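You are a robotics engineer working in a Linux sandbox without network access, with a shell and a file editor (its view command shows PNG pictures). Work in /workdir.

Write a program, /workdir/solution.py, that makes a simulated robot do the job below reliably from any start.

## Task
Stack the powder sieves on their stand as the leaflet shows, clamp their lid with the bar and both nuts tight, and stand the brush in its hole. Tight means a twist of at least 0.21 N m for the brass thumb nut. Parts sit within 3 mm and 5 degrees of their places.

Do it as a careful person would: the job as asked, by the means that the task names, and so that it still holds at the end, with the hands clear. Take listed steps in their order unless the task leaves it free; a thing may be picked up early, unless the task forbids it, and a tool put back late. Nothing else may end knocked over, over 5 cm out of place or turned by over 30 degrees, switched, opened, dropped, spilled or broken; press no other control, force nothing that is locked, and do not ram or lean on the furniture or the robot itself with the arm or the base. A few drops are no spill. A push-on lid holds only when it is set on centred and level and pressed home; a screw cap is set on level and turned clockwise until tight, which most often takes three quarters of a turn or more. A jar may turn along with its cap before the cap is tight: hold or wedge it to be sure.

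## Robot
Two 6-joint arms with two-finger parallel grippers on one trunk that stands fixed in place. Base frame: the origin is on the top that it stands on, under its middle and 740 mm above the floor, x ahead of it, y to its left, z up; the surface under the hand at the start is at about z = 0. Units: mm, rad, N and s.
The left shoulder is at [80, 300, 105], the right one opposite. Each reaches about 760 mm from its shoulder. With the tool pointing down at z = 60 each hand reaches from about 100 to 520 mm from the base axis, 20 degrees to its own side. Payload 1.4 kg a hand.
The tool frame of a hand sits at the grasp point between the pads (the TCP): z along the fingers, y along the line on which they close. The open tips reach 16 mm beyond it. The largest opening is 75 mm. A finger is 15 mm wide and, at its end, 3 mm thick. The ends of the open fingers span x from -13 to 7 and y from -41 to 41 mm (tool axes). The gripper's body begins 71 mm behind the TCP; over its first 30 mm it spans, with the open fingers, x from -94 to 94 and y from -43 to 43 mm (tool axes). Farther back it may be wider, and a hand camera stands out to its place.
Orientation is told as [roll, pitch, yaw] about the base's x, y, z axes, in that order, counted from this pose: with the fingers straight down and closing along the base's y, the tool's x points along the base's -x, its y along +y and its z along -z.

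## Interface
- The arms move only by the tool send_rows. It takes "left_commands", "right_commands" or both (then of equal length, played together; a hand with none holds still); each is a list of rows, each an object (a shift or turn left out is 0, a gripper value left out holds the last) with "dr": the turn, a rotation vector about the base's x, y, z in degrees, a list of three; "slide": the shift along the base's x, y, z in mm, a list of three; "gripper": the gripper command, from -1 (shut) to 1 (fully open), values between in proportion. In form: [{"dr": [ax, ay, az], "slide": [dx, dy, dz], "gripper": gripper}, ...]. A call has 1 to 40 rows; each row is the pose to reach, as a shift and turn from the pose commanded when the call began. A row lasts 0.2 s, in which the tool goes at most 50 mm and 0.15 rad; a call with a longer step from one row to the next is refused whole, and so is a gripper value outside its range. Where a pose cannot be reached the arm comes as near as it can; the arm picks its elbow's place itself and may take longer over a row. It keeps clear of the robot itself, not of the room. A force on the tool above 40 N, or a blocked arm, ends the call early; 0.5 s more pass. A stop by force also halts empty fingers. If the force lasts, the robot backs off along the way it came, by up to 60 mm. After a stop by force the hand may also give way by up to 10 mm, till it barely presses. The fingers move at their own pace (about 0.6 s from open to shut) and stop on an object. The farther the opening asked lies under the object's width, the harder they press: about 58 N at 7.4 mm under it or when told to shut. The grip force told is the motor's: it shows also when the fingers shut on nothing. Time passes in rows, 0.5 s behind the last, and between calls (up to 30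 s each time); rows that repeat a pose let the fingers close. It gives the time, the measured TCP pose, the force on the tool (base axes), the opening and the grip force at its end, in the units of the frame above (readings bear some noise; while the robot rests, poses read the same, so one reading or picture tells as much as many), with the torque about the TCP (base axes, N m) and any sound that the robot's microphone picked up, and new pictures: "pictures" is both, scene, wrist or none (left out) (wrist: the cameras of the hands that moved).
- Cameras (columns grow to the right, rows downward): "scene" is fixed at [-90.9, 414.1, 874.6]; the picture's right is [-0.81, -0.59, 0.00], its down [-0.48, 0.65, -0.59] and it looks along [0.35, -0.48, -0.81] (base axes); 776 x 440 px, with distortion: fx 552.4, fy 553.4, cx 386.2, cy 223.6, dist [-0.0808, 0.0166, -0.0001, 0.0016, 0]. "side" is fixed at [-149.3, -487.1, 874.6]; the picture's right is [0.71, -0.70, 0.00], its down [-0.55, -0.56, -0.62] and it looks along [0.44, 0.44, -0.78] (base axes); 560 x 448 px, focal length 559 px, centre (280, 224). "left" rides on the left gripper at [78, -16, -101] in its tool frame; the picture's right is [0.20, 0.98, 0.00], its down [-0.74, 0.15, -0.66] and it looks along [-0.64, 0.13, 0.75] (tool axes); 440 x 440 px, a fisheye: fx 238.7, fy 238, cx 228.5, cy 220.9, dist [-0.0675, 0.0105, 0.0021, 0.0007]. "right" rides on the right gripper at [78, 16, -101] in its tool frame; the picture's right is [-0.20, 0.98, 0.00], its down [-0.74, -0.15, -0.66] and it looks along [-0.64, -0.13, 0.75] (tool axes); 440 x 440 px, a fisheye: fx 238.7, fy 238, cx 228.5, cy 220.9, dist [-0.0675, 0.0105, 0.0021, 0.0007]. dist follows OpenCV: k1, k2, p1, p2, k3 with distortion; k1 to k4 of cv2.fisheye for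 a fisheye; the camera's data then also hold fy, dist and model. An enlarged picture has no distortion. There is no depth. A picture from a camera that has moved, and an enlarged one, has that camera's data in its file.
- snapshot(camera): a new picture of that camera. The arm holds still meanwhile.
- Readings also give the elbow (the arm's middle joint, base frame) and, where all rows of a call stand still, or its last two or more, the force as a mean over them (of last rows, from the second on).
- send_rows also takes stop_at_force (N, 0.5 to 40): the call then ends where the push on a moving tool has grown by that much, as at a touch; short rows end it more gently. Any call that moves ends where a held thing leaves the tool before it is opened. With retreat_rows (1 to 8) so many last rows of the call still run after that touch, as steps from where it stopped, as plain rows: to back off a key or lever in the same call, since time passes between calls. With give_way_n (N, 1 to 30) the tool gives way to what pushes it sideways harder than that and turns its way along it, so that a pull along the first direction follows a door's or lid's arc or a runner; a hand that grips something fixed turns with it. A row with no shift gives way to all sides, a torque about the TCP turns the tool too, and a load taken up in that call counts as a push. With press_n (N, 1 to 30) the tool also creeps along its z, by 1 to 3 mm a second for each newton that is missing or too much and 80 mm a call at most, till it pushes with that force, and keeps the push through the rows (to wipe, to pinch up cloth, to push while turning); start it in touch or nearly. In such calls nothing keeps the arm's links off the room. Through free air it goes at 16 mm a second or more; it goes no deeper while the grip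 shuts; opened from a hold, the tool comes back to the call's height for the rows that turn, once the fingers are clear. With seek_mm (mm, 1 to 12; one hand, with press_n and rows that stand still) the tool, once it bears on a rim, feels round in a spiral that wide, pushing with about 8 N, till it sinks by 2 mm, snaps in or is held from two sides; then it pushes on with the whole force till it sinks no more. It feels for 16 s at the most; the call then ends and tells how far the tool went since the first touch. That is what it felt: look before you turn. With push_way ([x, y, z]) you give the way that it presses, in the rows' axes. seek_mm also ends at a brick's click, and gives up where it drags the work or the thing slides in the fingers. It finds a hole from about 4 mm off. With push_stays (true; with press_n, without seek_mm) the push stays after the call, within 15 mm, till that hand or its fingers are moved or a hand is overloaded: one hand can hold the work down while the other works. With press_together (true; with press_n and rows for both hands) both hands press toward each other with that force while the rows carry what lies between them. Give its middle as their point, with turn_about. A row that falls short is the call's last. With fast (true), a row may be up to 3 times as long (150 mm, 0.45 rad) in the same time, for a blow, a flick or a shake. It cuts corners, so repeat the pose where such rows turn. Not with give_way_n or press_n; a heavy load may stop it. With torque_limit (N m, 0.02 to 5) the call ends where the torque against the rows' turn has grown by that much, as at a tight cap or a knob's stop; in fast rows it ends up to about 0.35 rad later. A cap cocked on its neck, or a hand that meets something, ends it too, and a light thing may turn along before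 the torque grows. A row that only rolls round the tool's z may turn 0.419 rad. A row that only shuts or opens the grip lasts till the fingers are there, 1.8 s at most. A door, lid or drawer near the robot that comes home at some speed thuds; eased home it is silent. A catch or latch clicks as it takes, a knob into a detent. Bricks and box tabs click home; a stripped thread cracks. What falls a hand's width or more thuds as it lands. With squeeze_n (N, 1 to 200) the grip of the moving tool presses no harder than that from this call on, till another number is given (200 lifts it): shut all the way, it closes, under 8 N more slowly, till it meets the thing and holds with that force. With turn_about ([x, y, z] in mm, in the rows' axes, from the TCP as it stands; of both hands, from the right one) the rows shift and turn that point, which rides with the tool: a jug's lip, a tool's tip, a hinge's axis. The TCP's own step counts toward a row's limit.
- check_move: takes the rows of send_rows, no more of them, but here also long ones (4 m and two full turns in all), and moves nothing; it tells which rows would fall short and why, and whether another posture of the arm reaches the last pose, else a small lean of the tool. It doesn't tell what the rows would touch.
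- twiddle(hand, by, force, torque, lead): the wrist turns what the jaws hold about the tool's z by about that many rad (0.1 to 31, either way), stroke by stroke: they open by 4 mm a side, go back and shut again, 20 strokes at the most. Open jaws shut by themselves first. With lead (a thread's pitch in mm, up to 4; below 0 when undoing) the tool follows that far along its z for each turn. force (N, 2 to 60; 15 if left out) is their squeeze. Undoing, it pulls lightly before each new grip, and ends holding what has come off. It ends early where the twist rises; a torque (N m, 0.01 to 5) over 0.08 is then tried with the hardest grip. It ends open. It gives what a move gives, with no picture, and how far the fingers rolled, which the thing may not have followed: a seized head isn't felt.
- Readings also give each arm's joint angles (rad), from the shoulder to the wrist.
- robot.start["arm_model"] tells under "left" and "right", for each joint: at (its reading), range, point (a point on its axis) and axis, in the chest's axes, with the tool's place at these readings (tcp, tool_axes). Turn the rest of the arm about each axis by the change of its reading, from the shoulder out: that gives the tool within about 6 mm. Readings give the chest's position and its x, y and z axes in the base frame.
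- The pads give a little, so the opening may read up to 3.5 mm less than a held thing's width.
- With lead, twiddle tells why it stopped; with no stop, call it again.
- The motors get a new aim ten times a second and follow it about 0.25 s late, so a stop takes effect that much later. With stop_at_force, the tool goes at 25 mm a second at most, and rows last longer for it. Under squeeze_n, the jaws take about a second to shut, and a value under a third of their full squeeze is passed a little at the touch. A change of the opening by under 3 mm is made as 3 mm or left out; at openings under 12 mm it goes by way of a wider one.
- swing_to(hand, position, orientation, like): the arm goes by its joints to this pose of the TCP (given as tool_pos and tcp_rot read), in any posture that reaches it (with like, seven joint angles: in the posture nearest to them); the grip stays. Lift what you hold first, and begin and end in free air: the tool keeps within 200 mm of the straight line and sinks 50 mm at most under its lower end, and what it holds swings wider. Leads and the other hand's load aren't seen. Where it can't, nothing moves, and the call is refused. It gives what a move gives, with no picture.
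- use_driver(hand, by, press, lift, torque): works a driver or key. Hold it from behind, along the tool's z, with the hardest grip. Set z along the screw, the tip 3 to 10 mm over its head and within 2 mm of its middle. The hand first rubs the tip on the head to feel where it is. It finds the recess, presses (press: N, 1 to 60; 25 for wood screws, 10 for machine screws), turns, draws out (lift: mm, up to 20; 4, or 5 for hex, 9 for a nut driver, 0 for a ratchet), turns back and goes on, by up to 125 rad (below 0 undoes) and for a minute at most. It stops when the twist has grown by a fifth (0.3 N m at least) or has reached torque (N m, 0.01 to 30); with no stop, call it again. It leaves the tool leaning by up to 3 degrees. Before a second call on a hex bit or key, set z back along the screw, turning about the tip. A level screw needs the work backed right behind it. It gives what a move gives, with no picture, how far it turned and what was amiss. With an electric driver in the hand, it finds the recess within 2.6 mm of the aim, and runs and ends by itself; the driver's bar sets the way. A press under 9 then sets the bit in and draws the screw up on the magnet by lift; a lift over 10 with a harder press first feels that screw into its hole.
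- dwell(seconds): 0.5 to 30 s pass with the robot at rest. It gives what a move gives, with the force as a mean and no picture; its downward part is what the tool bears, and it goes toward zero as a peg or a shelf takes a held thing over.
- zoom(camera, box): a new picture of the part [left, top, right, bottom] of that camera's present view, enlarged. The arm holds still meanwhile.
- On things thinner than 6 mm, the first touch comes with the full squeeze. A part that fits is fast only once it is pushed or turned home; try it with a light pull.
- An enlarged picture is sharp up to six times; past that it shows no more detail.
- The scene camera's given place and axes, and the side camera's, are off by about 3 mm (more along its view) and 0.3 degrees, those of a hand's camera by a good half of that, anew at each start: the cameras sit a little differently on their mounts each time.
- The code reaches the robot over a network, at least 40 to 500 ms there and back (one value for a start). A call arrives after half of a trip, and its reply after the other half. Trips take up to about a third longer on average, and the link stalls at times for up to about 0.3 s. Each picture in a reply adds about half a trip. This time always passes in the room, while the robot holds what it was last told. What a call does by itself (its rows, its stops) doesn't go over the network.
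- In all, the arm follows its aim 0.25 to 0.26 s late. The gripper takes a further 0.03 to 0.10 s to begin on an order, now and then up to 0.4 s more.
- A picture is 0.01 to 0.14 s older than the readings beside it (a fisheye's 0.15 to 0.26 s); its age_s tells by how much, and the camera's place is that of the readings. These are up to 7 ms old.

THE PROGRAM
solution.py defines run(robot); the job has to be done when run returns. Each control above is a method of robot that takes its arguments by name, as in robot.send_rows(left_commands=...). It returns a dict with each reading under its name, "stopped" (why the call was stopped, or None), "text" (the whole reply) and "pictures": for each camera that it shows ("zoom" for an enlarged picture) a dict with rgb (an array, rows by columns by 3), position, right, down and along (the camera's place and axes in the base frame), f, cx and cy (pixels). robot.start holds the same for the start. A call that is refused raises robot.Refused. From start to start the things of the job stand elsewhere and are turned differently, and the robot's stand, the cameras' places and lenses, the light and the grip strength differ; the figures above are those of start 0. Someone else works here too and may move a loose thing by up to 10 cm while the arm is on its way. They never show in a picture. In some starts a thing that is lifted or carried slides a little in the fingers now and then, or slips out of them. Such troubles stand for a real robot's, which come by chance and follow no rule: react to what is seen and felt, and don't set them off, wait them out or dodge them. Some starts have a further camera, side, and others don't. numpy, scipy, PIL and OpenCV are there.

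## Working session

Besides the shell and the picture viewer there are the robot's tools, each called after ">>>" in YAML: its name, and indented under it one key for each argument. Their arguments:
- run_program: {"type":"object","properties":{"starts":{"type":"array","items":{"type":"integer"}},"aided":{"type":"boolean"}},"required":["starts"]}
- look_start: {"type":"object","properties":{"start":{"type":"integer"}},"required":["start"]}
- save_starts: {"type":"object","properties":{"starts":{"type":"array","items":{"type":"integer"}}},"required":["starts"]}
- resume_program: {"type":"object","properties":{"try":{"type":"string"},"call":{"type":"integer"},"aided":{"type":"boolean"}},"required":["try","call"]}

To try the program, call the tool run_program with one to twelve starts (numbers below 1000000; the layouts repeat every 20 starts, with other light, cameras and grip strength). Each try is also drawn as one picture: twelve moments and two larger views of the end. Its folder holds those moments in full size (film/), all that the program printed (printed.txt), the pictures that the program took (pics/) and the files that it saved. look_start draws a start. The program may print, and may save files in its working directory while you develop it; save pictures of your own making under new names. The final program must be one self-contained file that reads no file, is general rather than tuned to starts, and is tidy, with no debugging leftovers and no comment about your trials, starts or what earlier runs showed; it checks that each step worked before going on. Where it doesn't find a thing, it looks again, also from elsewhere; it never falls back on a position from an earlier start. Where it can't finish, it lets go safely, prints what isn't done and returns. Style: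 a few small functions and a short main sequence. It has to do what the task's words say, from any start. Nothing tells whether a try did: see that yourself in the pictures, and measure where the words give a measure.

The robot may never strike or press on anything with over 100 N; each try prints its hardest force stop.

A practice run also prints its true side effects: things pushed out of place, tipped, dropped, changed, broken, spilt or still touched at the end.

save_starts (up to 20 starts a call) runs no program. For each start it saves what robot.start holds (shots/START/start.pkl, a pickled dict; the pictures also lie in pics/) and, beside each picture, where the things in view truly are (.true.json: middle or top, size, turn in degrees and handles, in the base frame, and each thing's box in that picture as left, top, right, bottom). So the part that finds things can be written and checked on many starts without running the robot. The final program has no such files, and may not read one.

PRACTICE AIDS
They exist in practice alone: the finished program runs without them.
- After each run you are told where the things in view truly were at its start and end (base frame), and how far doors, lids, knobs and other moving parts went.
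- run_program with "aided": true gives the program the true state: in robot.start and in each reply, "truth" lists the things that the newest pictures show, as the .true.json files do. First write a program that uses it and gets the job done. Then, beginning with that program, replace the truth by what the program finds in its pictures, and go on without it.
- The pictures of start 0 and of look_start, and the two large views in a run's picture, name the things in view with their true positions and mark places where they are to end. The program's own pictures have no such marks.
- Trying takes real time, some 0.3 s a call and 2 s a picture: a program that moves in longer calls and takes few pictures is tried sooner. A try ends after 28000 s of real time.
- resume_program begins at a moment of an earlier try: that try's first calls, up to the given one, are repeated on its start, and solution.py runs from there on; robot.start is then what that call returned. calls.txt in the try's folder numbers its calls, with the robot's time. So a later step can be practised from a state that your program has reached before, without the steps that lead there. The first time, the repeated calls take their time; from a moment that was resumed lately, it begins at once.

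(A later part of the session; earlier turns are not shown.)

```bash
cd /workdir && cat src/2_vision.py src/3_arm.py
```

```text
# ---------------------------------------------------------------- seeing

class View:
    """A hand camera's picture together with the camera's pose."""

    def __init__(self, picture, camera):
        self.lens, self.camera, self.eye = picture, camera, camera[:3, 3]
        self.image = cv2.GaussianBlur(picture['rgb'].astype(np.float32), (0, 0), 0.7)
        self.directions, self.depth = None, np.pad(np.full(np.subtract(self.image.shape[:2], 8), 1e4, np.float32), 4)
        if picture.get('model') == 'fisheye':
            rows, columns = np.indices(self.depth.shape)
            self.depth[np.hypot(columns - picture['cx'], rows - picture['cy']) > picture['f'] * 0.98] = 0

    def without(self, *clouds):
        """Leave out what lies behind these clouds of points."""
        for cloud in clouds:
            hull = cv2.convexHull(np.int32(np.clip(self.project(cloud), -3e4, 3e4)))
            cover = cv2.fillConvexPoly(np.full_like(self.depth, 1e4), hull, norm(cloud - self.eye, axis=1).min())
            self.depth = np.minimum(self.depth, cover)
        return self

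    def project(self, points):
        x, y, z = np.moveaxis((np.asarray(points, float) - self.eye) @ self.camera[:3, :3], -1, 0)
        if self.lens.get('model') == 'fisheye':
            r = np.maximum(np.hypot(x, y), 1e-9)
            angle = np.arctan2(r, z)
            gain = angle * np.polyval([*self.lens['dist'][::-1], 1], angle ** 2) / r
        else:
            gain = 1 / np.maximum(z, 1e-3)
        return np.stack([self.lens['cx'] + self.lens['f'] * gain * x,
                         self.lens['cy'] + self.lens.get('fy', self.lens['f']) * gain * y], -1) - 0.5

    def shows(self, points):
        pixels = np.clip(self.project(points).round(), 0, np.subtract(self.depth.shape[::-1], 1)).astype(int)
        return self.depth[pixels[..., 1], pixels[..., 0]] > norm(points - self.eye, axis=-1)

    def sample(self, pixels, image=None):
        return cv2.remap(self.image if image is None else image, np.float32(pixels), None, cv2.INTER_LINEAR,
                         borderMode=cv2.BORDER_REPLICATE)

    def outline(self, shape, T):
        """The shape's visible edge points, with their pixels, normals and weights in the picture."""
        points, ways = shape.edges(apply(inv(T), self.eye))
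        points, ways = apply(T, points), ways @ T[:3, :3].T
        pixels = self.project(points)
        seen, along = self.shows(points), unit(self.project(points + 0.2 * ways) - pixels)
        weights = norm(np.cross(ways, unit(points - self.eye)), axis=1)[seen]
        return points[seen], pixels[seen], along[seen, ::-1] * (1, -1), weights / max(weights.sum(), 1)

    def edges_near(self, pixels, normals, reach):
        """Offsets and strengths of the picture's edges along each normal."""
        steps = np.arange(-reach - 2, reach + 3)
        track = pixels[:, None] + steps[:, None] * normals[:, None]
        aside = 1.5 * normals[:, None, ::-1] * (1, -1)
        left, right = self.sample(track + aside), self.sample(track - aside)
        colour = (left + right + self.sample(track)) / 3
        slope = norm(colour[:, 2:] - colour[:, :-2], axis=2) / 2
        before, here, after = slope[:, :-2], slope[:, 1:-1], slope[:, 2:]
        straight = norm(left - right, axis=2)[:, 2:-2] < 1.5 * here
        peak = (here >= before) & (here > after) & (here > 1.2) & straight
        offsets = steps[2:-2] + peak * 0.5 * (before - after) / np.minimum(before - 2 * here + after, -1e-9)
        return offsets, peak * here / (here + 1 + 0.015 * colour[:, 2:-2].mean(2))

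    def fit(self, shape, T, slack, frame=None, start=None, reaches=(12, 8, 5, 3, 2, 2)):
        """Move the shape onto the picture's edges; gives its pose and the share of its outline that is found.

        The slack tells how far it is likely to be shifted along, and turned about, the axes of the frame.
        """
        frame, prior = T if frame is None else frame, np.array(slack, float) ** -2
        rest = inv(frame) @ T
        x = np.zeros(6) if start is None else difference(inv(frame) @ start @ inv(rest), pose())
        for reach in reaches:
            points, pixels, normals, weights = self.outline(shape, frame @ moved(x) @ rest)
            if len(points) < 20:
                return T, 0.0
            offsets, strengths = self.edges_near(pixels, normals, reach)
            shift = np.stack([((self.project(points + 0.1 * a) - pixels) * normals).sum(1) * 10
                              for a in frame[:3, :3].T], 1)
            J, step = np.c_[shift, np.cross(apply(inv(frame), points) - x[:3], shift)], np.zeros(6)
            rows = np.arange(len(points))
            for width in reach * np.array([0.6, 0.45, 0.35, 0.3]):
                match = strengths * np.exp(-0.5 * ((offsets - (J @ step)[:, None]) / width) ** 2)
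                best = match.argmax(1)
                weighed = 60 * J.T * weights * match[rows, best] / width ** 2
                step = np.linalg.solve(weighed @ J + np.diag(prior), weighed @ offsets[rows, best] - prior * x)
            x = x + step
        found = (strengths * np.exp(-0.5 * (offsets - (J @ step)[:, None]) ** 2)).max(1) @ weights
        return frame @ moved(x) @ rest, found - 0.004 * prior @ x ** 2

    def edge_field(self):
        """The edges' doubled direction at each pixel, of length 1 where they are clear."""
        if self.directions is None:
            field = ((cv2.Sobel(self.image, -1, 1, 0) + 1j * cv2.Sobel(self.image, -1, 0, 1)) ** 2).sum(2)
            field *= (self.depth > 90) / (abs(field) + (8 + 0.12 * self.image.mean(2)) ** 2)
            self.directions = cv2.GaussianBlur(np.float32(np.dstack([field.real, field.imag])), (0, 0), 1.5)
        return self.directions

    def scan(self, shape, poses):
        """How well the worst half of the shape's outline matches the picture at each of these poses."""
        eyes = unit(np.einsum('nij,ni->nj', poses[:, :3, :3], self.eye - poses[:, :3, 3]))
        aspects, members = np.unique(np.round(4 * eyes) @ (1, 16, 256), return_index=True, return_inverse=True)[1:]
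        scores = np.zeros(len(poses))
        for i, first in enumerate(aspects):
            points, ways = shape.edges(300 * eyes[first])
            T, every = poses[members == i], 1 + len(points) // 50
            pixels, ahead = (self.project(p[::every] @ np.swapaxes(T[:, :3, :3], 1, 2) + T[:, None, :3, 3])
                             for p in (points, points + ways))
            match = (self.sample(pixels, self.edge_field()) @ (1, -1j) * (unit(ahead - pixels) @ (1j, -1)) ** 2).real
            halves = (points - points.mean(0))[::every] @ np.transpose([X, -X, Y, -Y]) > 0
            scores[members == i] = (match @ halves / np.maximum(halves.sum(0), 1)).min(1)
        return scores

    def slide(self, shape, T, reach):
        """Swing the shape about the eye, by so many millimetres at most, to where its outline matches best."""
        points, pixels, normals, weights = self.outline(shape, T)
        if len(points) < 20:
            return T
        middle = points.mean(0)
        reach = min(80, int(reach * self.lens['f'] / norm(middle - self.eye)))
        field = np.pad(self.edge_field(), ((reach, reach), (reach, reach), (0, 0)))
        doubled = np.float32(np.c_[normals[:, 0] ** 2 - normals[:, 1] ** 2, 2 * normals.prod(1)] * weights[:, None])
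        every = 1 + len(points) // 150
        score = sum(field[y:y + 2 * reach + 1, x:x + 2 * reach + 1] @ way
                    for (x, y), way in zip(pixels[::every].round().astype(int), doubled[::every]))
        shift = np.array(np.unravel_index(score.argmax(), score.shape))[::-1] - reach
        across = np.linalg.svd([middle - self.eye])[2][1:]
        aside = np.linalg.solve((self.project(middle + across) - self.project(middle)).T, shift) @ across
        swing = rot(np.cross(unit(middle - self.eye), aside) / norm(middle - self.eye))
        return pose(self.eye - swing @ self.eye, swing) @ T

    def search(self, shape, T, slack, frame=None, tries=8):
        """The best of several fits that start from different poses within the slack."""
        frame = T if frame is None else frame
        best = self.fit(shape, T, slack, frame)
        for x in np.vstack([np.zeros(6), CHANCE.normal(0, 0.8, (tries, 6)) * slack]):
            start = self.slide(shape, frame @ moved(x) @ inv(frame) @ T, 2 * max(slack))
            best = max(best, self.fit(shape, T, slack, frame, start), key=lambda found: found[1])
            if best[1] > 0.75:
                break
        return best

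    def tint(self, part, T, white):
        """The colour of the part's patch against the given white."""
        x, y, _ = apply(inv(T), self.eye)
        pixels = self.project(apply(T @ turn(Z, np.degrees(np.arctan2(y, x))), part.patch))
        return np.percentile(self.sample(pixels[None])[0], 35, axis=0) / white

    def mesh(self, T):
        """How patterned the floor of a sieve at T is: above 0 for a mesh, below 0 for sheet metal."""
        eye, floor = apply(inv(T), self.eye), np.vstack([ring(r, 7) for r in (5, 12, 19)])
        floor = apply(T, floor[norm((floor + (eye - floor) * 19 / (eye[2] - 7))[:, :2], axis=1) < 22])
        if len(floor) < 20 or self.shows(floor).mean() < 0.7:
            return 0
        grey, scale = np.float32(self.lens['rgb'].mean(2)), self.lens['f'] / norm(eye)
        fine, coarse = (cv2.GaussianBlur(grey, (0, 0), size * scale) for size in (0.1, 0.7))
        grain = cv2.GaussianBlur(abs(fine - coarse) / (coarse + 10), (0, 0), scale)
        return np.log(np.median(self.sample(self.project(floor)[None], grain)) / 0.022 + 0.01)

# ---------------------------------------------------------------- the arms

FRICTION = np.array([1.5, 1.5, 2.5, 6, 8, 8]) * 1e-3
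FINGER_RIM = [(7, 16, 3), (7, -6, 5), (7, -52, 24), (7, -66, 24), (-94, -66, 24), (-94, -55, 24), (-60, -42, 19),
              (-44, -28, 14), (-25, -8, 6), (-6, 16, 3), (7, 16, 3)]


@lru_cache
def hand_parts(gap):
    """Points that outline each finger and the gripper's body."""
    fingers = [[[(x, k * (gap / 2 + outer * thick), z) for x, z, thick in FINGER_RIM] for outer in (0, 1)]
               + [[(7, k * (gap / 2 + 24), -53), (-90, k * (gap / 2 + 24), -53)]] for k in (-1, 1)]
    body = [[(x, y, z) for x, y in ((3, 42), (3, -42), (-90, -42), (-90, 42), (3, 42))] for z in (-68, -95)]
    return [np.array([p for rim in part for a, b in zip(rim, rim[1:]) for p in [a, *path([a, b], 7)[0]]])
            for part in fingers + [body]]


def raised(q):
    """Joint angles that hold the hand high up on the same bearing."""
    return q * (1, 0, 0, 0, 1, 1) + (0, -0.35, 1.2, 1.3, 0, 0)


class Arm:
    """One arm: its kinematics, corrected by what its camera has seen, and its motions."""

    def __init__(self, robot, side):
        self.robot, self.side, self.sign = robot, side, 1 if side == 'left' else -1
        model, chest = robot.start['arm_model'][side], np.array(robot.start['chest position'])
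        self.used = used = [i for i, axis in enumerate(model['axis']) if norm(axis) > 0.5]
        self.rest, self.limits = np.array(model['at'])[used], np.array(model['range'])[used].T
        self.pivots, self.axes = np.array(model['point'])[used] + chest, unit(np.array(model['axis'])[used])
        self.rest_tool = pose(model['tcp'] + chest, rot(rotvec(np.transpose(model['tool_axes']))))
        self.offsets, self.base = np.zeros(6), np.array([-270.0, -25.0, 0.0])
        self.sightings, self.bias, self.drift = [], np.zeros(6), pose()
        self.load, self.held, self.manner, self.trail = None, pose(), None, []
        self.other, self.white = None, np.array([205, 190, 165])
        self.read(robot.start)
        self.aim = self.reading
        self.lens = picture = robot.start['pictures'][side]
        axes = rot(rotvec(np.transpose([picture['right'], picture['down'], picture['along']])))
        self.mount = inv(self.reading) @ pose(picture['position'], axes)
        fingers, _ = View(picture, self.mount).fit(FINGERS, pose(), np.repeat([3, 0.001], 3), reaches=(8, 5, 3, 2))
        self.mount = inv(fingers) @ self.mount

    def read(self, reply):
        axes = Rotation.from_euler('xyz', reply[self.side + '_tcp_rot']).as_matrix() @ DOWN
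        self.reply, self.reading = reply, pose(reply[self.side + '_tool_pos'], axes)
        self.q = self.solve(self.reading, np.array(reply[self.side + '_joint angles'])[self.used])[0]
        self.gap, self.force = reply[self.side + '_finger_gap'], np.array(reply[self.side + '_contact_force'])

    def chain(self, q):
        """The tool's pose as the motors tell it, and each joint's place and axis."""
        T, pivots, axes = np.broadcast_to(np.eye(4), q.shape[:-1] + (4, 4)), [], []
        for i, (pivot, axis) in enumerate(zip(self.pivots, self.axes)):
            pivots.append(T[..., :3, :3] @ pivot + T[..., :3, 3])
            axes.append(T[..., :3, :3] @ axis)
            angle, cross = (q[..., i] - self.rest[i])[..., None, None], np.cross(np.eye(3), axis)
            screw = np.zeros((4, 4))
            screw[:3, :3], screw[:3, 3] = cross, -cross @ pivot
            T = T @ (np.eye(4) + np.sin(angle) * screw + (1 - np.cos(angle)) * screw @ screw)
        return T @ self.rest_tool, np.stack(pivots, -2), np.stack(axes, -2)

    def solve(self, T, q):
        for _ in range(40):
            at, pivots, axes = self.chain(q)
            error = difference(T, at) * np.repeat([1, 200], 3)
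            if abs(error).max() < 0.01:
                break
            J = np.concatenate([np.cross(axes, at[..., None, :3, 3] - pivots), 200 * axes], -1)
            step = np.linalg.solve(J @ np.swapaxes(J, -1, -2) + 20 * np.eye(6), J @ error[..., None])[..., 0]
            q = np.clip(q + step / np.maximum(1, abs(step).max(-1, keepdims=True) / 0.5),
                        self.limits[0] - 0.2, self.limits[1] + 0.2)
        return q, abs(error).max(-1) < 0.3

    def tool(self, q=None):
        """Where the tool truly is."""
        return self.drift @ pose(self.base) @ self.chain((self.q if q is None else q) + self.offsets)[0]

    def joints(self, T):
        """Joint readings that bring the tool to T, and how far they stay from their limits."""
        T = inv(self.drift @ pose(self.base)) @ np.asarray(T)
        q = np.tile(self.rest, T.shape[:-2] + (1,))
        wrist = T[..., :3, 3] - 170 * T[..., :3, 2] - 44 * T[..., :3, 0] - self.pivots[0]
        q[..., 0] = np.arctan2(wrist[..., 1], wrist[..., 0]) * self.axes[0, 2]
        q[..., 5] = np.clip(-difference(T, self.chain(q)[0])[..., 5] * -self.axes[5, 2], -2, 2)
        q, reached = self.solve(T, q)
        q = q - self.offsets
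        return q, np.where(reached, np.minimum(q - self.limits[0], self.limits[1] - q).min(-1), -1)

    def learn(self):
        """Refit the joint errors and the base's place, now that the camera has told where the tool is."""
        self.sightings.append((self.q, self.tool()))
        q, seen = map(np.array, zip(*self.sightings))

        def misfit(x):
            errors = difference(pose(x[6:]) @ self.chain(q + x[:6])[0], seen) / np.repeat([1.5, 0.005], 3)
            return np.r_[errors.ravel(), x[:6] / [0.05, 0.04, 0.04, 0.04, 0.04, 0.05], x[8] / 3]

        x = least_squares(misfit, np.r_[self.offsets, self.base], loss='soft_l1', f_scale=2).x
        self.offsets, self.base = x[:6], x[6:]
        self.drift = seen[-1] @ inv(self.tool()) @ self.drift

    def look(self, points=None, margin=0):
        """A picture of the hand's camera, enlarged on the points and a margin round them if any are given."""
        camera = self.tool() @ self.mount
        if points is None:
            picture = self.robot.snapshot(camera=self.side)['pictures'][self.side]
        else:
            size = self.lens['rgb'].shape[1::-1]
            pixels = np.clip(View(self.lens, camera).project(points), 0, size)
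            margin *= self.lens['f'] / norm(points - camera[:3, 3], axis=1).mean()
            middle, half = (pixels.min(0) + pixels.max(0)) / 2, max(np.ptp(pixels, axis=0).max() / 2 + margin, 30)
            box = np.clip([middle - half, middle + half], 0, size).astype(int)
            picture = self.robot.zoom(camera=self.side, box=box.ravel().tolist())['pictures']['zoom']
        hands = [apply(arm.tool(), part) for arm in (self, self.other) for part in hand_parts(round(arm.gap))]
        return View(picture, camera).without(*(part for part in hands if apply(inv(camera), part)[:, 2].max() > 50))

    def rows(self, poses):
        steps = difference(np.array(poses), self.aim)
        return [{'slide': step[:3].tolist(), 'dr': np.degrees(step[3:]).tolist()} for step in steps]

    def send(self, poses, grip=None, **options):
        """Command poses as the motors tell them; tells whether a stop that was asked for ended the motion."""
        for first in range(0, len(poses), 40):
            part = poses[first:first + 40]
            rows = self.rows(part)
            if grip is not None:
                rows[0]['gripper'] = float(np.clip(grip / 37.5 - 1, -1, 1))
            self.read(self.robot.send_rows(**{self.side + '_commands': rows}, **options))
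            self.aim, stopped = part[-1], self.reply['stopped']
            if stopped or 'short' in self.reply['text']:
                self.aim = self.reading
                if stopped and 'asked' in stopped:
                    return True
                raise Trouble(stopped or 'the arm fell short')
        return False

    def track(self, corners, step=30):
        """Poses to command for a way through these joint angles, each joint led by its friction."""
        way, last = [], self.q
        lag = self.solve(self.aim, self.q)[0] - self.q
        if abs(lag).max() > 0.03:
            way += list(self.q + np.linspace(lag, 0 * lag, 2 + int(abs(lag).max() / 0.04))[1:])
        for q in corners:
            ends = self.chain(np.linspace(last, q, 5))[0]
            moves = difference(ends[1:], ends[:-1])
            count = 1 + int(4 * max(norm(moves[:, :3], axis=1).max() / step, norm(moves[:, 3:], axis=1).max() / 0.11))
            lead = FRICTION * np.clip((q - last) / 0.002, -1, 1)
            way += list(np.linspace(last, q, count + 1)[1:] + lead + self.bias)
            last = q
        return list(self.chain(np.clip(way + way[-1:], self.limits[0] + 0.005, self.limits[1] - 0.005))[0])

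    def follow(self, corners, step=30, **options):
        return self.send(self.track(corners, step), **options)

    def settle(self, T, within=0.6, step=30, **options):
        """Go to T and work off what the soft joints leave over."""
        q, margin = self.joints(T)
        if margin < 0:
            raise Trouble('out of reach')
        for _ in range(6):
            self.follow([q], step, **options)
            error = difference(self.tool(), T)
            if norm(error[:3]) < within and norm(error[3:]) < within / 60:
                break
            self.bias = np.clip(self.bias + 0.35 * (q - self.q), -0.05, 0.05)

    def glide(self, T, step, **options):
        """Go straight to T, by so many millimetres a row."""
        start = self.tool()
        move = difference(T, start)
        shares = np.linspace(0, 1, 2 + int(norm(move[:3]) / 15))[1:]
        q, margin = self.joints([pose(start[:3, 3] + k * move[:3], rot(k * move[3:]) @ start[:3, :3]) for k in shares])
        if margin.min() < 0:
            raise Trouble('out of reach')
        return self.follow(q, step, **options)

    def advance(self, way, within=1):
        """Go on to the last pose of this way, and keep the way in mind."""
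        self.trail = list(way)
        self.settle(way[-1], within, 10)

    def back_out(self):
        way, self.trail = self.trail[::-1], []
        if way:
            self.follow(self.joints(way)[0], 10)

    def grip(self, gap, **options):
        self.send([self.aim] * 3, grip=gap, **options)

    def open(self, gap):
        if abs(self.gap - gap) > 4:
            self.grip(gap)

    def holds(self):
        return self.manner.gaps[0] < self.gap < self.manner.gaps[1]

    def body(self, q, gap, skip=()):
        """Balls that outline the hand, its load and the forearm at these joint angles."""
        T, pivots, _ = self.chain(q)
        camera, points = np.array([84, -17 * self.sign, -108]), list(hand_parts(round(gap)))
        if self.load and self.load not in skip:
            points.append(apply(self.held, PARTS[self.load].shape.points[::5]))
        balls = np.vstack([np.pad(np.vstack(points), ((0, 0), (0, 1))), [(*camera, 21)],
                           [(-44, 0, z, 33) for z in range(-100, -200, -20)],
                           [(*p, 7) for p in path([(-15, 0, -125), camera], 12)[0]]])
        hand = np.einsum('...ij,mj->...mi', T[..., :3, :3], balls[:, :3]) + T[..., None, :3, 3]
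        links = np.moveaxis(np.vstack([np.linspace(pivots[..., i, :], pivots[..., i + 1, :], n)
                                       for i, n in ((2, 9), (3, 3))]), 0, -2)
        return np.concatenate([hand, links], -2), np.r_[balls[:, 3], [42] * 12], pivots

    def placed(self, q, gap, skip=()):
        """The same balls where they truly are."""
        points, radii, _ = self.body(q + self.offsets, gap, skip)
        return apply(self.drift, points + self.base), radii

    def carrying(self, T):
        """The tool's pose that brings the held part to T."""
        return T @ inv(self.held)

    def beside(self, x, y, z, yaw, lean):
        """A tool pose that is given in the robot's frame as for the left arm."""
        return pose(self.base) @ hand_pose((x, y * self.sign, z), yaw * self.sign, lean)

    def home(self):
        return self.beside(300, 380, 280, 10, 35)

    def can_follow(self, corners):
        """The robot's own word on whether it can go this way."""
        poses = self.track(corners)
        rows = self.rows(poses[::-1][::1 + len(poses) // 40][::-1])
        return 'fall short' not in self.robot.check_move(**{self.side + '_commands': rows})['text']

    def can_reach(self, *corners):
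        return self.can_follow([raised(self.q), raised(corners[0]), *corners])
```

```bash
cd /workdir && cat src/4_room.py src/5_finding.py
```

```text
# ---------------------------------------------------------------- the room

FURNITURE = [(Shape([BOARD, *(Prism(0, y - 15, 999, 300, 0, 0, 120) for y in (-880, 880))], step=999), pose()),
             (Shape([Prism(100, 0, 100, 330, 0, -50, 285)], step=999), pose((246, 0, 0)) @ turn(Y, 20))]
MOUNTS = Shape([drum(50, 0, 50), drum(42, 0, 130, -8), drum(45, 0, 300, -50),
                drum(58, 0, 110, 60, 300), drum(58, 0, 110, 60, -300)])


class Room:
    """The two arms, what stands where, and the ways between it."""

    def __init__(self, robot):
        self.arms = left, right = Arm(robot, 'left'), Arm(robot, 'right')
        left.other, right.other, self.robot = right, left, robot
        self.stand, self.stack, self.last_seen = pose(), [], None
        self.loose, self.things, self.looks = list(PARTS), {}, {}

    def lost(self):
        return [name for name in self.loose if name not in (*self.things, *(arm.load for arm in self.arms))]

    def route(self, name):
        """The part's route onto the stand as that stands now."""
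        route = PARTS[name].route
        return route._replace(goal=self.stand @ route.goal, way=list(route.way @ self.stand[:3, :3].T))

    def solids(self, skip=()):
        things = [(PARTS[name].shape, T) for name, T in self.things.items() if name not in skip]
        return [(stand_shape(*self.stack), self.stand), *things]

    def clearances(self, arm, q, gap, skip=(), others=None):
        """The room between the arm at these joint angles and the table, each thing and the robot itself."""
        points, radii = arm.placed(q, gap, skip)
        gaps = [points[..., 2]] + [shape.distance(apply(inv(T), points)) for shape, T in FURNITURE + self.solids(skip)]
        balls, sizes = arm.other.placed(arm.other.q if others is None else others, arm.other.gap, skip)
        gaps.append(np.min([cKDTree(balls[..., sizes == size, :].reshape(-1, 3)).query(points, 1, 0.05, 2, 160)[0]
                            - size - 25 for size in np.unique(sizes)], 0).clip(None, 999))
        mounts = MOUNTS.distance(points - arm.base)
        points, _, pivots = arm.body(q, gap, skip)
        hand, bone = points - pivots[..., 1:2, :], unit(pivots[..., 2:3, :] - pivots[..., 1:2, :])
        upper_arm = norm(hand - np.maximum((hand * bone).sum(-1, keepdims=True), 0) * bone, axis=-1) - 52
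        upper_arm[..., -12:] = 999
        return (np.stack([*gaps, mounts, upper_arm], -2) - radii).min(-1) * ([1] * len(gaps) + [2, 3])

    def ease(self, arm, poses, gap, floor=0, **options):
        """How easily the hand follows each row of poses from each of them on; it needs most room where it comes in."""
        q, margin = arm.joints(poses)
        room, good = np.zeros(margin.shape), np.minimum(margin, margin[:, -1:]) > 0
        if good.any():
            gaps = self.clearances(arm, q[good], gap, **options)
            room[good] = np.minimum(gaps.min(1), gaps[:, 0] - floor)
        onward = np.minimum.accumulate(np.minimum(120 * margin, room + 5)[:, ::-1], 1)[:, ::-1]
        return np.minimum(onward, 0.4 * room + 5)

    def ways(self, arm, ends, wish):
        """Free ways between two sets of joint angles, the shortest first, with so much room to spare."""
        spare = self.clearances(arm, ends, arm.gap)
        wishes = wish + np.eye(spare.shape[1])[0] * (100 if self.lost() else 38)

        def roomy(q):
            near_ends = (spare[:, None] + 20 * norm(q - ends[:, None], axis=2, keepdims=True)).min(0)
            return (self.clearances(arm, q, arm.gap) > np.minimum(wishes, near_ends) - 2).all(1)

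        @lru_cache(None)
        def free(i, j):
            q = np.linspace(stops[i], stops[j], 4 + int(abs(stops[i] - stops[j]).max() / 0.04))
            return all(roomy(q[k::4]).all() for k in (2, 0, 1, 3))

        near = ends[0] + CHANCE.uniform(-1, 2, (90, 1)).clip(0, 1) * (ends[1] - ends[0])
        pull = CHANCE.uniform(0, 1.1, (len(near), 1)) * CHANCE.uniform(0.6, 1.2, near.shape)
        stops = (near + pull * (raised(near) - near) + CHANCE.normal(0, 0.08, near.shape)).clip(*arm.limits + [[0.05], [-0.05]])
        stops = np.vstack([ends, raised(ends), stops[roomy(stops)]])
        lengths = norm(stops[:, None] - stops, axis=2)
        pairs = sorted(permutations(range(len(stops)), 2), key=lambda ij: lengths[(0, *ij), (*ij, 1)].sum())
        for i, j in islice(((i, j) for i, j in pairs if free(0, i) and free(j, 1)), 300):
            if free(i, j):
                yield stops[[i, j, 1]]

    def travel(self, arm, T):
        """Bring the tool to T; the tighter the way, the slower."""
        arm.drift = pose()
        goal, margin = arm.joints(T)
        if min(self.clearances(arm, goal, arm.gap).min(), margin) < 0 or not arm.can_reach(goal):
            raise NoWay('there is no room for the hand')
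        for wish in (25, 25, 15, 8):
            for way in islice(self.ways(arm, np.array([arm.q, goal]), wish), 8):
                if arm.can_follow(way):
                    return arm.follow(way, wish + 5)
        raise NoWay('there is no free way')

    def park(self, *arms):
        """Bring the hands out of the way; one that is hemmed in goes after the other."""
        for excused, arm in product((NoWay, ()), arms):
            arm.drift = pose()
            if norm((arm.tool() - arm.home())[:3, 3]) > 30:
                with suppress(excused):
                    self.travel(arm, arm.home())


# ---------------------------------------------------------------- finding

RESTS = {BAR: [turn(Z, yaw) @ lift(8) for yaw in range(0, 180, 10)],
         BRUSH: [pose(), *(turn(Z, yaw) @ turn(X, 5) for yaw in range(0, 360, 90))]}


def sight_stand(arm, view, shape, guesses, doubt=1):
    """The stand's pose, if it shows near one of the guesses."""
    slack = np.repeat([10, 0.035], 3)
    T, share = max((view.search(shape, T, doubt * slack, T @ lift(80), 2) for T in guesses), key=lambda found: found[1])
    if share > 0.35:
        T, share = arm.look(apply(T, shape.points), 10).search(shape, T, slack, T @ lift(80))
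        if share > 0.5:
            return T


def get_bearings(room, arm, view):
    """Teach the arm its errors by a look at the stand, if that shows."""
    spots = [(0, 0, 0)] if arm.sightings else product((-30, 30), (-90, 0, 90), [0])
    T = sight_stand(arm, view, stand_shape(), map(pose, spots), 1 if len(arm.sightings) > 1 else 3)
    if T is not None:
        arm.drift = inv(T) @ arm.drift
        arm.learn()


def calibrate(room, arm):
    """Raise the hand and look at the stand from several sides."""
    arm.follow(arm.joints([arm.beside(395, 300, 165, 0, 8), arm.home()])[0])
    for place in ((240, 200, 295, -45, 36), (170, 170, 300, -25, 42), (250, 290, 280, -60, 33), (330, 300, 290, -80, 36)):
        arm.drift = pose()
        arm.follow([arm.joints(arm.beside(*place))[0]])
        get_bearings(room, arm, arm.look())
    arm.follow([arm.joints(arm.home())[0]])
    if not arm.sightings:
        raise Trouble('the stand is not to be seen')


def table_top(room, step):
    """A grid of the spots where a loose part may lie."""
    base = room.arms[0].base * (1, 1, 0)
    spots = np.array(list(product(np.arange(50, 560, step), np.arange(-500, 500, step), [0]))) + base
    return spots[(MOUNTS.distance(spots - base + 20 * Z) > 15) & (spots[:, 0] < 235)
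                 & (stand_shape().distance(apply(inv(room.stand), spots + 45 * Z)) > 10)]


def resting(room, spots, rests):
    """The poses in which a part may lie at these spots: flat, or tipped over the board's edge."""
    beyond, *beside = (BOARD.distance(spots + step - 99 * Z) for step in (0, X, Y))
    hinges = unit(np.c_[beyond - beside[1], beside[0] - beyond, 0 * beyond])
    edge = (abs(beyond - 12) < 30) & (hinges[:, 1] < 0.9)
    on_plate = PLATE.distance(apply(inv(room.stand), spots + 22 * Z)) < 0
    places = [spots + np.outer(np.where(on_plate, PLATE_TOP, BOARD_TOP * (beyond < 5)), Z), *[spots[edge] + 8 * Z] * 2]
    poses = np.tile(pose(), (sum(map(len, places)), 1, 1))
    poses[:, :3, 3], poses[:, :3, :3] = np.vstack(places), rot(np.vstack([0 * hinges, 0.25 * hinges[edge], 0.47 * hinges[edge]]))
    return np.vstack([poses @ rest for rest in rests])


def in_sight(view, spots, tools=pose()):
    """Which spots show well in the view, when it is carried along with these poses."""
    rays = (tools @ view.camera)[..., None, :3, 3] - spots
    seen = view.shows((spots - tools[..., None, :3, 3]) @ tools[..., :3, :3])
    return seen & (norm(rays, axis=-1) < 460) & (unit(rays)[..., 2] > 0.6)


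def go_and_look(room, spots, weights):
    """Bring a hand to where its camera takes in the most of these spots; gives that arm."""
    options = []
    for arm in room.arms:
        arm.drift = pose()
        tools = arm.tool(CHANCE.uniform((-1.4, -0.9, 0.5, 0.7, 0.9, -1.9), (1.4, 0.8, 2, 1.48, 2.24, 1.9), (5000, 6)))
        x, y, z = (tools[:, :3, 3] - arm.base).T
        tools = tools[(x > 90) & (abs(y * arm.sign - 220) < 220) & (abs(z - 240) < 100) & ((tools @ arm.mount)[:, 2, 2] < -0.5)]
        cover = in_sight(View(arm.lens, arm.mount).without(*hand_parts(75)), spots, tools) @ weights
        best = np.argsort(-cover)[:60]
        options += [(cover[i], arm, tools[i]) for i in best[room.ease(arm, tools[best, None], 75, floor=100)[:, 0] > 13]]
    for _, arm, T in sorted(options, key=lambda option: -option[0])[:20]:
        with suppress(NoWay):
            arm.open(75)
            room.travel(arm, T)
            return arm
    raise Trouble('there is no place to look from')


def check_stand(room):
    """Look whether the stand has been moved, and if so, to where."""
    shape = stand_shape(*room.stack)
    for _ in range(4):
        arm = go_and_look(room, spots := apply(room.stand, PLATE.rim(PLATE_TOP) * (1.5, 1.5, 1)), np.ones(len(spots)))
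        view = arm.look()
        T = sight_stand(arm, view, shape, [room.stand])
        if T is None:
            T = sight_stand(arm, view, shape, [room.stand @ pose((x, y, 0)) @ turn(Z, yaw) for x, y, yaw
                                               in product((-70, 0, 70), (-70, 0, 70), (-20, 0, 20))], 2)
        if T is not None:
            shift = difference(T, room.stand) * (1, 1, 0, 0, 0, 1)
            if norm(shift / (8, 8, 1, 1, 1, 0.05)) > 1:
                room.stand = pose(shift[:3]) @ room.stand @ moved(shift * (0, 0, 0, 0, 0, 1))
            return
    raise Trouble('the stand is not to be seen')


def mismatch(name, shape, tint, mesh=0):
    """How ill a shape, colour and floor suit the part; under 1 it may be that part."""
    seen, wanted = (np.log(np.add(colour, 0.04 + 0.15 * max(colour))) for colour in (tint, PARTS[name].colour))
    error = seen - wanted
    floor = np.clip({'pan': 1.5, 'white': -1.5}.get(name, 0) * mesh, -0.3, 1)
    return np.hypot(error.mean() / 0.7, norm(error - error.mean()) / 0.42) + floor + 9 * (shape is not PARTS[name].shape)


def candidates(room, arm, view, name):
    """Poses at which the picture seems to show a loose part of this one's shape."""
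    part, spots = PARTS[name], table_top(room, 4)

    def likely(T):
        tint = view.tint(part, T, arm.white)
        return min(mismatch(other, part.shape, tint) for other in room.loose) < 1.3

    poses = resting(room, spots[in_sight(view, spots + 25 * Z)], RESTS.get(part.shape, [pose()]))
    poses = np.vstack([poses, [room.route(room.loose[0]).goal @ pose((x, y, z))
                               for x, y, z in product(range(-8, 9, 4), range(-8, 9, 4), (0, 5))]])
    poses = poses[(unit(view.eye - poses[:, :3, 3]) * poses[:, :3, 2]).sum(1) > 0.45]
    scores, fits = view.scan(part.shape, poses), 0
    for _ in range(60):
        if fits == 10 or not scores.max(initial=0) > 0.15:
            return
        T = poses[scores.argmax()]
        scores[norm(poses[:, :3, 3] - T[:3, 3], axis=1) < 22] = 0
        if likely(T):
            fits += 1
            T, share = view.fit(part.shape, T, (5, 5, 5, 0.06, 0.06, 2 * part.spin), reaches=(4, 3, 2, 2))
            if share > 0.7 * part.shape.sure and likely(T):
                yield T


def pick_out(room, arm, view):
    """Name the new parts that show in the view, each after a closer look."""
    board = table_top(room, 15) + BOARD_TOP * Z
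    board = board[(BOARD.distance(board - 99 * Z) < -15) & view.shows(board)]
    if len(board) > 40:
        arm.white = np.percentile(view.sample(view.project(board)[None])[0], 60, axis=0)
    found = [(T, room.looks[name]) for name, T in room.things.items()]

    def is_new(shape, T):
        solids = [(stand_shape(*room.stack), room.stand), *((look[0], other) for other, look in found)]
        return min(solid.distance(apply(inv(at) @ T, shape.points.mean(0))) for solid, at in solids) > 3

    for name in {PARTS[name].shape: name for name in room.lost()}.values():
        part = PARTS[name]
        for T in candidates(room, arm, view, name):
            if is_new(part.shape, T):
                close = arm.look(apply(T, part.shape.points), 14)
                T, share = close.search(part.shape, T, (5, 5, 5, 0.06, 0.06, part.spin), tries=4)
                if share > part.shape.sure and is_new(part.shape, T):
                    found.append((T, (part.shape, close.tint(part, T, arm.white), close.mesh(T))))
    costs = np.reshape([[mismatch(name, *look) + 1e-5 * norm((T - PARTS[name].route.goal)[:2, 3]) for name in room.loose]
                        for T, look in found], (-1, len(room.loose)))
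    pairs = [(room.loose[j], found[i]) for i, j in zip(*linear_sum_assignment(np.minimum(costs, 1))) if costs[i, j] < 1]
    room.things, room.looks = ({name: entry[k] for name, entry in pairs} for k in (0, 1))


def find(room):
    """Look over the table, first near where a part went missing, till all loose parts are found."""
    spots, near = table_top(room, 30) + 25 * Z, room.last_seen
    weights = np.ones(len(spots))
    if near is not None:
        spots = np.vstack([spots, *[room.route(room.loose[0]).goal[:3, 3] + 10 * Z] * 8])
        weights = 0.02 + np.exp(-(norm((spots - near)[:, :2], axis=1) / 130) ** 2)
    for _ in range(30):
        if room.lost():
            arm = go_and_look(room, spots, weights)
            view = arm.look()
            if near is None and view.shows(stand_shape().points).mean() > 0.7:
                get_bearings(room, arm, view)
                view = arm.look()
            pick_out(room, arm, view)
            weights[in_sight(view, spots)] *= 0.15
    if room.lost():
        raise Trouble('not found: ' + ', '.join(room.lost()))
```

```bash
cd /workdir && cat src/6_handling.py src/7_job.py
```

```text
# ---------------------------------------------------------------- taking and placing

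Plan = namedtuple('Plan', 'arm grip lean start goal')
Approach = namedtuple('Approach', 'ease end way')
FROM_ABOVE = from_above(95, 70, 45, 22)


def grasp(grip, lean):
    """The tool's pose in the frame of a part that it holds."""
    return hand_pose(grip.spot, 0, lean) @ pose(-np.array(grip.point))


def along(T, way):
    """The poses that lie by these offsets beside T and up its own axis."""
    return np.array([pose((x, y, 0)) @ T @ lift(z) for x, y, z in way])


def in_place(route, T):
    return norm((T - route.goal)[:3, 3] / (4, 4, 3.5)) < 1 and tilt(T) < 4


def approaches(room, arm, hand, T, way, yaws, gap, skip=()):
    """The three turns of T that the hand gets to most easily, each with as much of the way as it needs."""
    turns = [T @ turn(Z, yaw) for yaw in yaws]
    poses = np.array([along(turned, [*way, (0, 0, 4)]) for turned in turns]) @ hand
    eases = room.ease(arm, poses, gap, skip=skip, others=arm.other.joints(arm.other.home())[0])[:, :-2]
    firsts = (np.minimum(eases, 16) + 0.3 * np.arange(len(way) - 1)).argmax(1)
    options = [Approach(ease[first], turned, way[first:]) for ease, turned, first in zip(eases, turns, firsts)]
    return sorted((option for option in options if option.ease > 7), key=lambda option: -option.ease)[:3]


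def plan(room, name, T, onward):
    """An arm and grasp that suit the part at T, and if it is to go onward, its route too."""
    options, route = [], room.route(name)
    way = route.way if norm((T - route.goal)[:2, 3]) < 25 else FROM_ABOVE
    for arm, grip in product(room.arms, PARTS[name].grips[:1 if onward else None]):
        for lean in grip.leans:
            hand, gap = grasp(grip, lean), max(grip.free, grip.gaps[0] + 6)
            goals = approaches(room, arm, hand, route.goal, route.way, route.yaws, gap, [name]) if onward else [None]
            for goal in goals[:1]:
                for start in approaches(room, arm, hand, T, way, grip.yaws, gap, [name]):
                    eases = np.array([start.ease / 1.3, (goal or start).ease])
                    options.append((min(*eases, 14) + 0.05 * eases.sum(), Plan(arm, grip, lean, start, goal)))
    for _, option in sorted(options, key=lambda option: -option[0])[:12]:
        poses = along(option.start.end, [*option.start.way, (0, 0, 0)]) @ grasp(option.grip, option.lean)
        if option.arm.can_reach(*option.arm.joints(poses)[0]):
            return option


def free_spots(room):
    """Free spots on the board, the roomiest and the nearest to the robot's middle first."""
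    spots = table_top(room, 35) + BOARD_TOP * Z
    space = np.min([shape.distance(apply(inv(T), spots + 10 * Z)) for shape, T in room.solids()], 0)
    merit = 3 * np.minimum(space, 70) - norm(spots - room.arms[0].base - 280 * X, axis=1)
    fit = (space > 42) & (BOARD.distance(spots - 99 * Z) < -32)
    return spots[fit][np.argsort(-merit[fit])]


def see(arm, shape, T, slack, frame=None, hidden=()):
    """The pose of a shape that is expected near T, from an enlarged picture."""
    view = arm.look(apply(T, shape.points), 6 + 2 * max(slack)).without(*hidden)
    T, share = view.search(shape, T, slack, frame)
    if share < 0.7 * shape.sure:
        raise Trouble('a part is not where it was expected')
    return T


def see_load(arm):
    """Measure how the held part sits in the fingers."""
    part, T = PARTS[arm.load], arm.tool() @ arm.held
    if not arm.holds():
        raise Trouble('it has left the fingers')
    arm.held = inv(arm.tool()) @ see(arm, part.shape, T, (3, 1, 3, 0.02, 0.08, part.spin), T @ pose(arm.manner.spot))


def see_stand(room, arm):
    """Correct the arm's idea of where it is by a look at the stand."""
    loads = [apply(a.tool() @ a.held, PARTS[a.load].shape.points) for a in room.arms if a.load]
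    seen = see(arm, stand_shape(*room.stack), room.stand, (6, 6, 6, 0.015, 0.015, 0.025), room.stand @ lift(120), loads)
    arm.drift = room.stand @ inv(seen) @ arm.drift


def close_in(room, name, arm, grip, lean, T, way):
    """Bring the open fingers to the part under the camera's eye; gives the part's pose."""
    part, hand, seen = PARTS[name], grasp(grip, lean), T
    arm.open(grip.free)
    room.travel(arm, along(T, way)[0] @ hand)
    arm.manner = grip
    for k, slack in enumerate([8] + [3] * (len(way) - 1), 1):
        arm.advance(along(T, way[:k]) @ hand)
        seen = see(arm, part.shape, seen, (slack, slack, slack, 0.04, 0.04, max(part.spin, 0.05)))
        T = seen @ moved(difference(inv(seen) @ T, pose()) * (0, 0, 0, 0, 0, grip.yaws is ROUND))
    arm.advance(along(T, way) @ hand, 0.7)
    arm.settle(T @ hand, 1, 8)
    return T


def take(room, name, arm, grip, lean, start):
    close_in(room, name, arm, grip, lean, start.end, start.way)
    arm.grip(grip.hold, squeeze_n=200)
    if not arm.holds():
        raise Trouble('the grip missed')
    del room.things[name]
    arm.load, arm.held = name, inv(grasp(grip, lean))
    arm.back_out()
    see_load(arm)


def let_go(room, arm):
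    room.things[arm.load], arm.load = arm.tool() @ arm.held, None
    arm.grip(arm.manner.free)
    arm.back_out()


def set_down(room, arm):
    """Lay the held part on the board, if possible where an arm can take it on to its goal."""
    name, grip, taken = arm.load, arm.manner, []
    for choosy, spot in product((True, False), free_spots(room)[:20]):
        for _, goal, way in approaches(room, arm, inv(arm.held), pose(spot), FROM_ABOVE, ROUND, grip.free, [name])[:1]:
            if all(norm(spot - other) > 80 for other in taken) and (not choosy or plan(room, name, goal, True)):
                with suppress(NoWay):
                    room.travel(arm, arm.carrying(along(goal, way)[0]))
                    see_load(arm)
                    arm.trail = list(arm.carrying(along(goal, way)))
                    arm.glide(arm.carrying(goal @ lift(-6)), 4, stop_at_force=8)
                    if (arm.tool() @ arm.held)[2, 3] < BOARD_TOP + 7:
                        return let_go(room, arm)
                    taken.append(spot)
                    arm.back_out()
    raise Trouble('there is no place to lay it down')


def watch(room, arm, point, others):
    """Bring the other hand to where its camera sees the point from aside, clear of these tool poses."""
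    eye, sight = arm.other, unit((point - (others[-1] @ arm.mount)[:3, 3])[:2])
    picks = CHANCE.uniform((-135, 15, -25, 0.25, -0.3, 190), (45, 55, 25, 0.55, 0.3, 390), (2000, 6))
    poses = np.array([hand_pose(point, yaw * eye.sign, lean) @ turn(X, roll) @ pose(far * unit((x, y, -0.9)) - eye.mount[:3, 3])
                      for yaw, lean, roll, x, y, far in picks])
    rays = (poses @ eye.mount)[:, :3, 3] - point
    merit = abs(unit(rays[:, :2]) @ (sight[1], -sight[0])) * 200 - picks[:, 5] * 0.25 - abs(unit(rays)[:, 2] - 0.45) * 150
    poses, eye.drift = poses[np.argsort(-merit)], pose()
    for some in np.split(poses, 5):
        for T in some[room.ease(eye, some[:, None], eye.gap, floor=40, others=arm.joints(others)[0])[:, 0] > 10][:4]:
            with suppress(NoWay):
                return room.travel(eye, T)
    raise Trouble('the other hand finds no place to look from')


def cross_check(room, arm, keys):
    """Where the held part is over the stand. Each camera is trusted across its line of sight alone."""
    see_load(arm)
    for eye in (arm, arm.other):
        see_stand(room, eye)
    T = arm.tool() @ arm.held
    aside = see(arm.other, PARTS[arm.load].shape, T, (3, 3, 3, 0.02, 0.02, 0.03))
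    rows, errors = [0.05 * X, 0.05 * Y, 5 * Z], [0, 0, 0]
    for (eye, seen), key in product(((arm, T), (arm.other, aside)), keys):
        across = unit(np.cross(Z, apply(T, key) - (eye.tool() @ eye.mount)[:3, 3]))
        rows.append([*across[:2], np.cross(T[:3, :3] @ key, across)[2]])
        errors.append(across @ (apply(seen, key) - apply(T, key)))
    x, y, spin = np.linalg.lstsq(rows, errors, rcond=None)[0]
    fused = pose(T[:3, 3] + (x, y, (aside - T)[2, 3] / 2), rot(spin * Z) @ T[:3, :3])
    arm.drift = fused @ inv(T) @ arm.drift
    return fused


def line_up(room, arm, goal, route):
    """Bring the held part down to just over its goal, till both cameras agree that it is in line."""
    for height in (route.way[-1][2], *[route.hover] * 4):
        arm.settle(arm.carrying(goal @ lift(height)), 0.6, 6)
        miss = apply(inv(goal) @ cross_check(room, arm, route.keys), route.keys) - route.keys
        if height == route.hover and norm(miss[:, :2], axis=1).max() < 1.8:
            return arm.settle(arm.carrying(goal @ lift(height)), 0.4, 6)
    raise Trouble('it does not line up')


def put(room, arm, goal, way):
    """Set the held part in its place on the stand, with the other hand's camera looking on."""
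    name, part, route = arm.load, PARTS[arm.load], room.route(arm.load)
    room.travel(arm, arm.carrying(along(goal, way)[0]))
    watch(room, arm, goal[:3, 3] + route.hover * Z, arm.carrying(along(goal, [*way, (0, 0, 0)])))
    see_load(arm)
    for eye in room.arms:
        see_stand(room, eye)
        eye.learn()
    for k in range(len(way)):
        arm.advance(arm.carrying(along(goal, way[:k + 1])), 1.5)
    for _ in range(4):
        line_up(room, arm, goal, route)
        arm.glide(arm.carrying(goal @ lift(-1.5)), 2, stop_at_force=10)
        if in_place(route, cross_check(room, arm, route.keys)):
            let_go(room, arm)
            room.things[name] = see(arm.other, part.shape, goal, (2, 2, 2, 0.04, 0.04, part.spin))
            return
    raise Trouble('it does not go home')


# ---------------------------------------------------------------- tightening

LEAD, TWIST, STROKE_LEAN = 1.25, 0.3, 45


class Turner:
    """A hand that turns a nut clockwise stroke by stroke, and holds it from its own side in between."""

    def __init__(self, room, arm, name):
        self.arm, self.hand, self.rest = arm, grasp(BY_FLATS, STROKE_LEAN), max(arm.sign, 0)
        goal, yaws, arm.drift = pose(room.route(name).goal[:3, 3]), np.arange(-90, 11, 5) * arm.sign, pose()
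        yaws = yaws[arm.joints([goal @ turn(Z, yaw) @ self.hand for yaw in yaws])[1] > 0.07][:19]
        self.yaws, self.strokes, self.stops = np.array([yaws.max(), yaws.min()]), 0, 0
        nut = close_in(room, name, arm, BY_FLATS, STROKE_LEAN, goal @ turn(Z, yaws.mean()), from_above(35, 18))
        self.places = np.array([nut[:3, 3]] * 2)
        self.regrip(self.rest)

    def share(self):
        """How far the hand is along its stroke."""
        T = self.arm.tool() @ inv(self.hand)
        return np.interp(-np.degrees(np.arctan2(T[1, 0], T[0, 0])), -self.yaws, (0, 1))

    def nut(self, share):
        weights = np.array([1 - share, share])
        return pose(weights @ self.places) @ turn(Z, weights @ self.yaws)

    def height(self):
        return self.places[:, 2].mean()

    def look(self):
        """Now and then, measure where the nut is from this end of the stroke."""
        if self.strokes % 4 == 0:
            share = self.share()
            nut, weights = self.nut(share), np.array([1 - share, share])
            seen = see(self.arm, NUT, nut, (2, 2, 2, 0.02, 0.02, 0.15))
            self.places += np.outer(weights / (weights @ weights), (seen - nut)[:3, 3])

    def swing(self, share, **options):
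        poses = [self.nut(k) @ self.hand for k in np.linspace(self.share(), share, 9)[1:]]
        return self.arm.follow(self.arm.joints(poses)[0], **options)

    def regrip(self, share):
        if abs(self.share() - share) > 0.05 or not self.arm.holds():
            self.arm.grip(BY_FLATS.free)
            self.look()
            self.swing(share)
            self.look()
            self.arm.settle(self.nut(share) @ self.hand, 1.5)
            self.arm.grip(0, squeeze_n=22)
        if not self.arm.holds():
            raise Trouble('the grip missed the nut')

    def stroke(self):
        self.regrip(0)
        stopped = self.swing(1, torque_limit=TWIST)
        self.places[:, 2] -= LEAD * self.share() * np.ptp(self.yaws) / 360
        self.stops = self.stops + 1 if stopped and self.height() < THREAD_TOP - 4.5 else 0
        if stopped:
            self.arm.grip(BY_FLATS.free)
        self.regrip(self.rest)
        self.strokes += 1


def tighten(room, _):
    """Run both nuts down by turns, so that the bar stays level, till each has twice stopped the hand."""
    turners = [Turner(room, arm, name) for arm, name in zip(room.arms, NUTS)]
    for _ in range(100):
        turner = min(turners, key=lambda turner: (turner.stops, -turner.height()))
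        if turner.stops == 2:
            break
        turner.stroke()
    for turner in turners:
        turner.arm.grip(BY_FLATS.free)
        turner.swing(0.5)
        turner.arm.back_out()
        room.park(turner.arm)
    return min(turner.stops for turner in turners) == 2


# ---------------------------------------------------------------- the job

def clear_hands(room):
    """Back out, lay down what is still held, and bring both hands out of the way."""
    for arm in room.arms:
        if arm.load and not arm.holds():
            room.last_seen, arm.load = arm.tool()[:3, 3], None
        if arm.trail and not arm.load:
            arm.grip(arm.manner.free)
        arm.back_out()
    for arm in room.arms:
        if arm.load:
            room.park(arm.other)
            set_down(room, arm)
    room.park(*room.arms)


def install(room, name):
    """Take a part a step nearer to its place; tells whether it is there."""
    find(room)
    room.park(*room.arms)
    T, route = room.things[name], room.route(name)
    if in_place(route, T):
        del room.things[name]
        room.loose.remove(name)
        room.stack += route.prisms
        return True
    choice = plan(room, name, T, True) or plan(room, name, T, False)
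    if not choice:
        raise Trouble('it cannot be taken where it lies')
    take(room, name, *choice[:-1])
    if choice.goal:
        put(room, choice.arm, choice.goal.end, choice.goal.way)


def persist(room, step, name):
    """Repeat a step, each time from clear hands, till it tells that it is done."""
    doubt = False
    for _ in range(12):
        try:
            clear_hands(room)
            if doubt:
                doubt = check_stand(room)
            if step(room, name):
                return
        except (Trouble, room.robot.Refused) as trouble:
            print(f'{name}: {trouble}')
            doubt = not isinstance(trouble, NoWay)
            if doubt and name in room.things:
                room.last_seen = room.things.pop(name)[:3, 3]
    raise Trouble(f'{name}: given up')


def run(robot):
    room = Room(robot)
    steps = [(install, name) for name in PARTS]
    steps.insert(-1, (tighten, 'tightening the nuts'))
    try:
        for arm in room.arms:
            calibrate(room, arm)
        while steps:
            persist(room, *steps[0])
            del steps[0]
    except (Trouble, robot.Refused) as trouble:
        print(f'{trouble}; not done:', ', '.join(name for _, name in steps))
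        with suppress(Trouble, robot.Refused):
            clear_hands(room)
```

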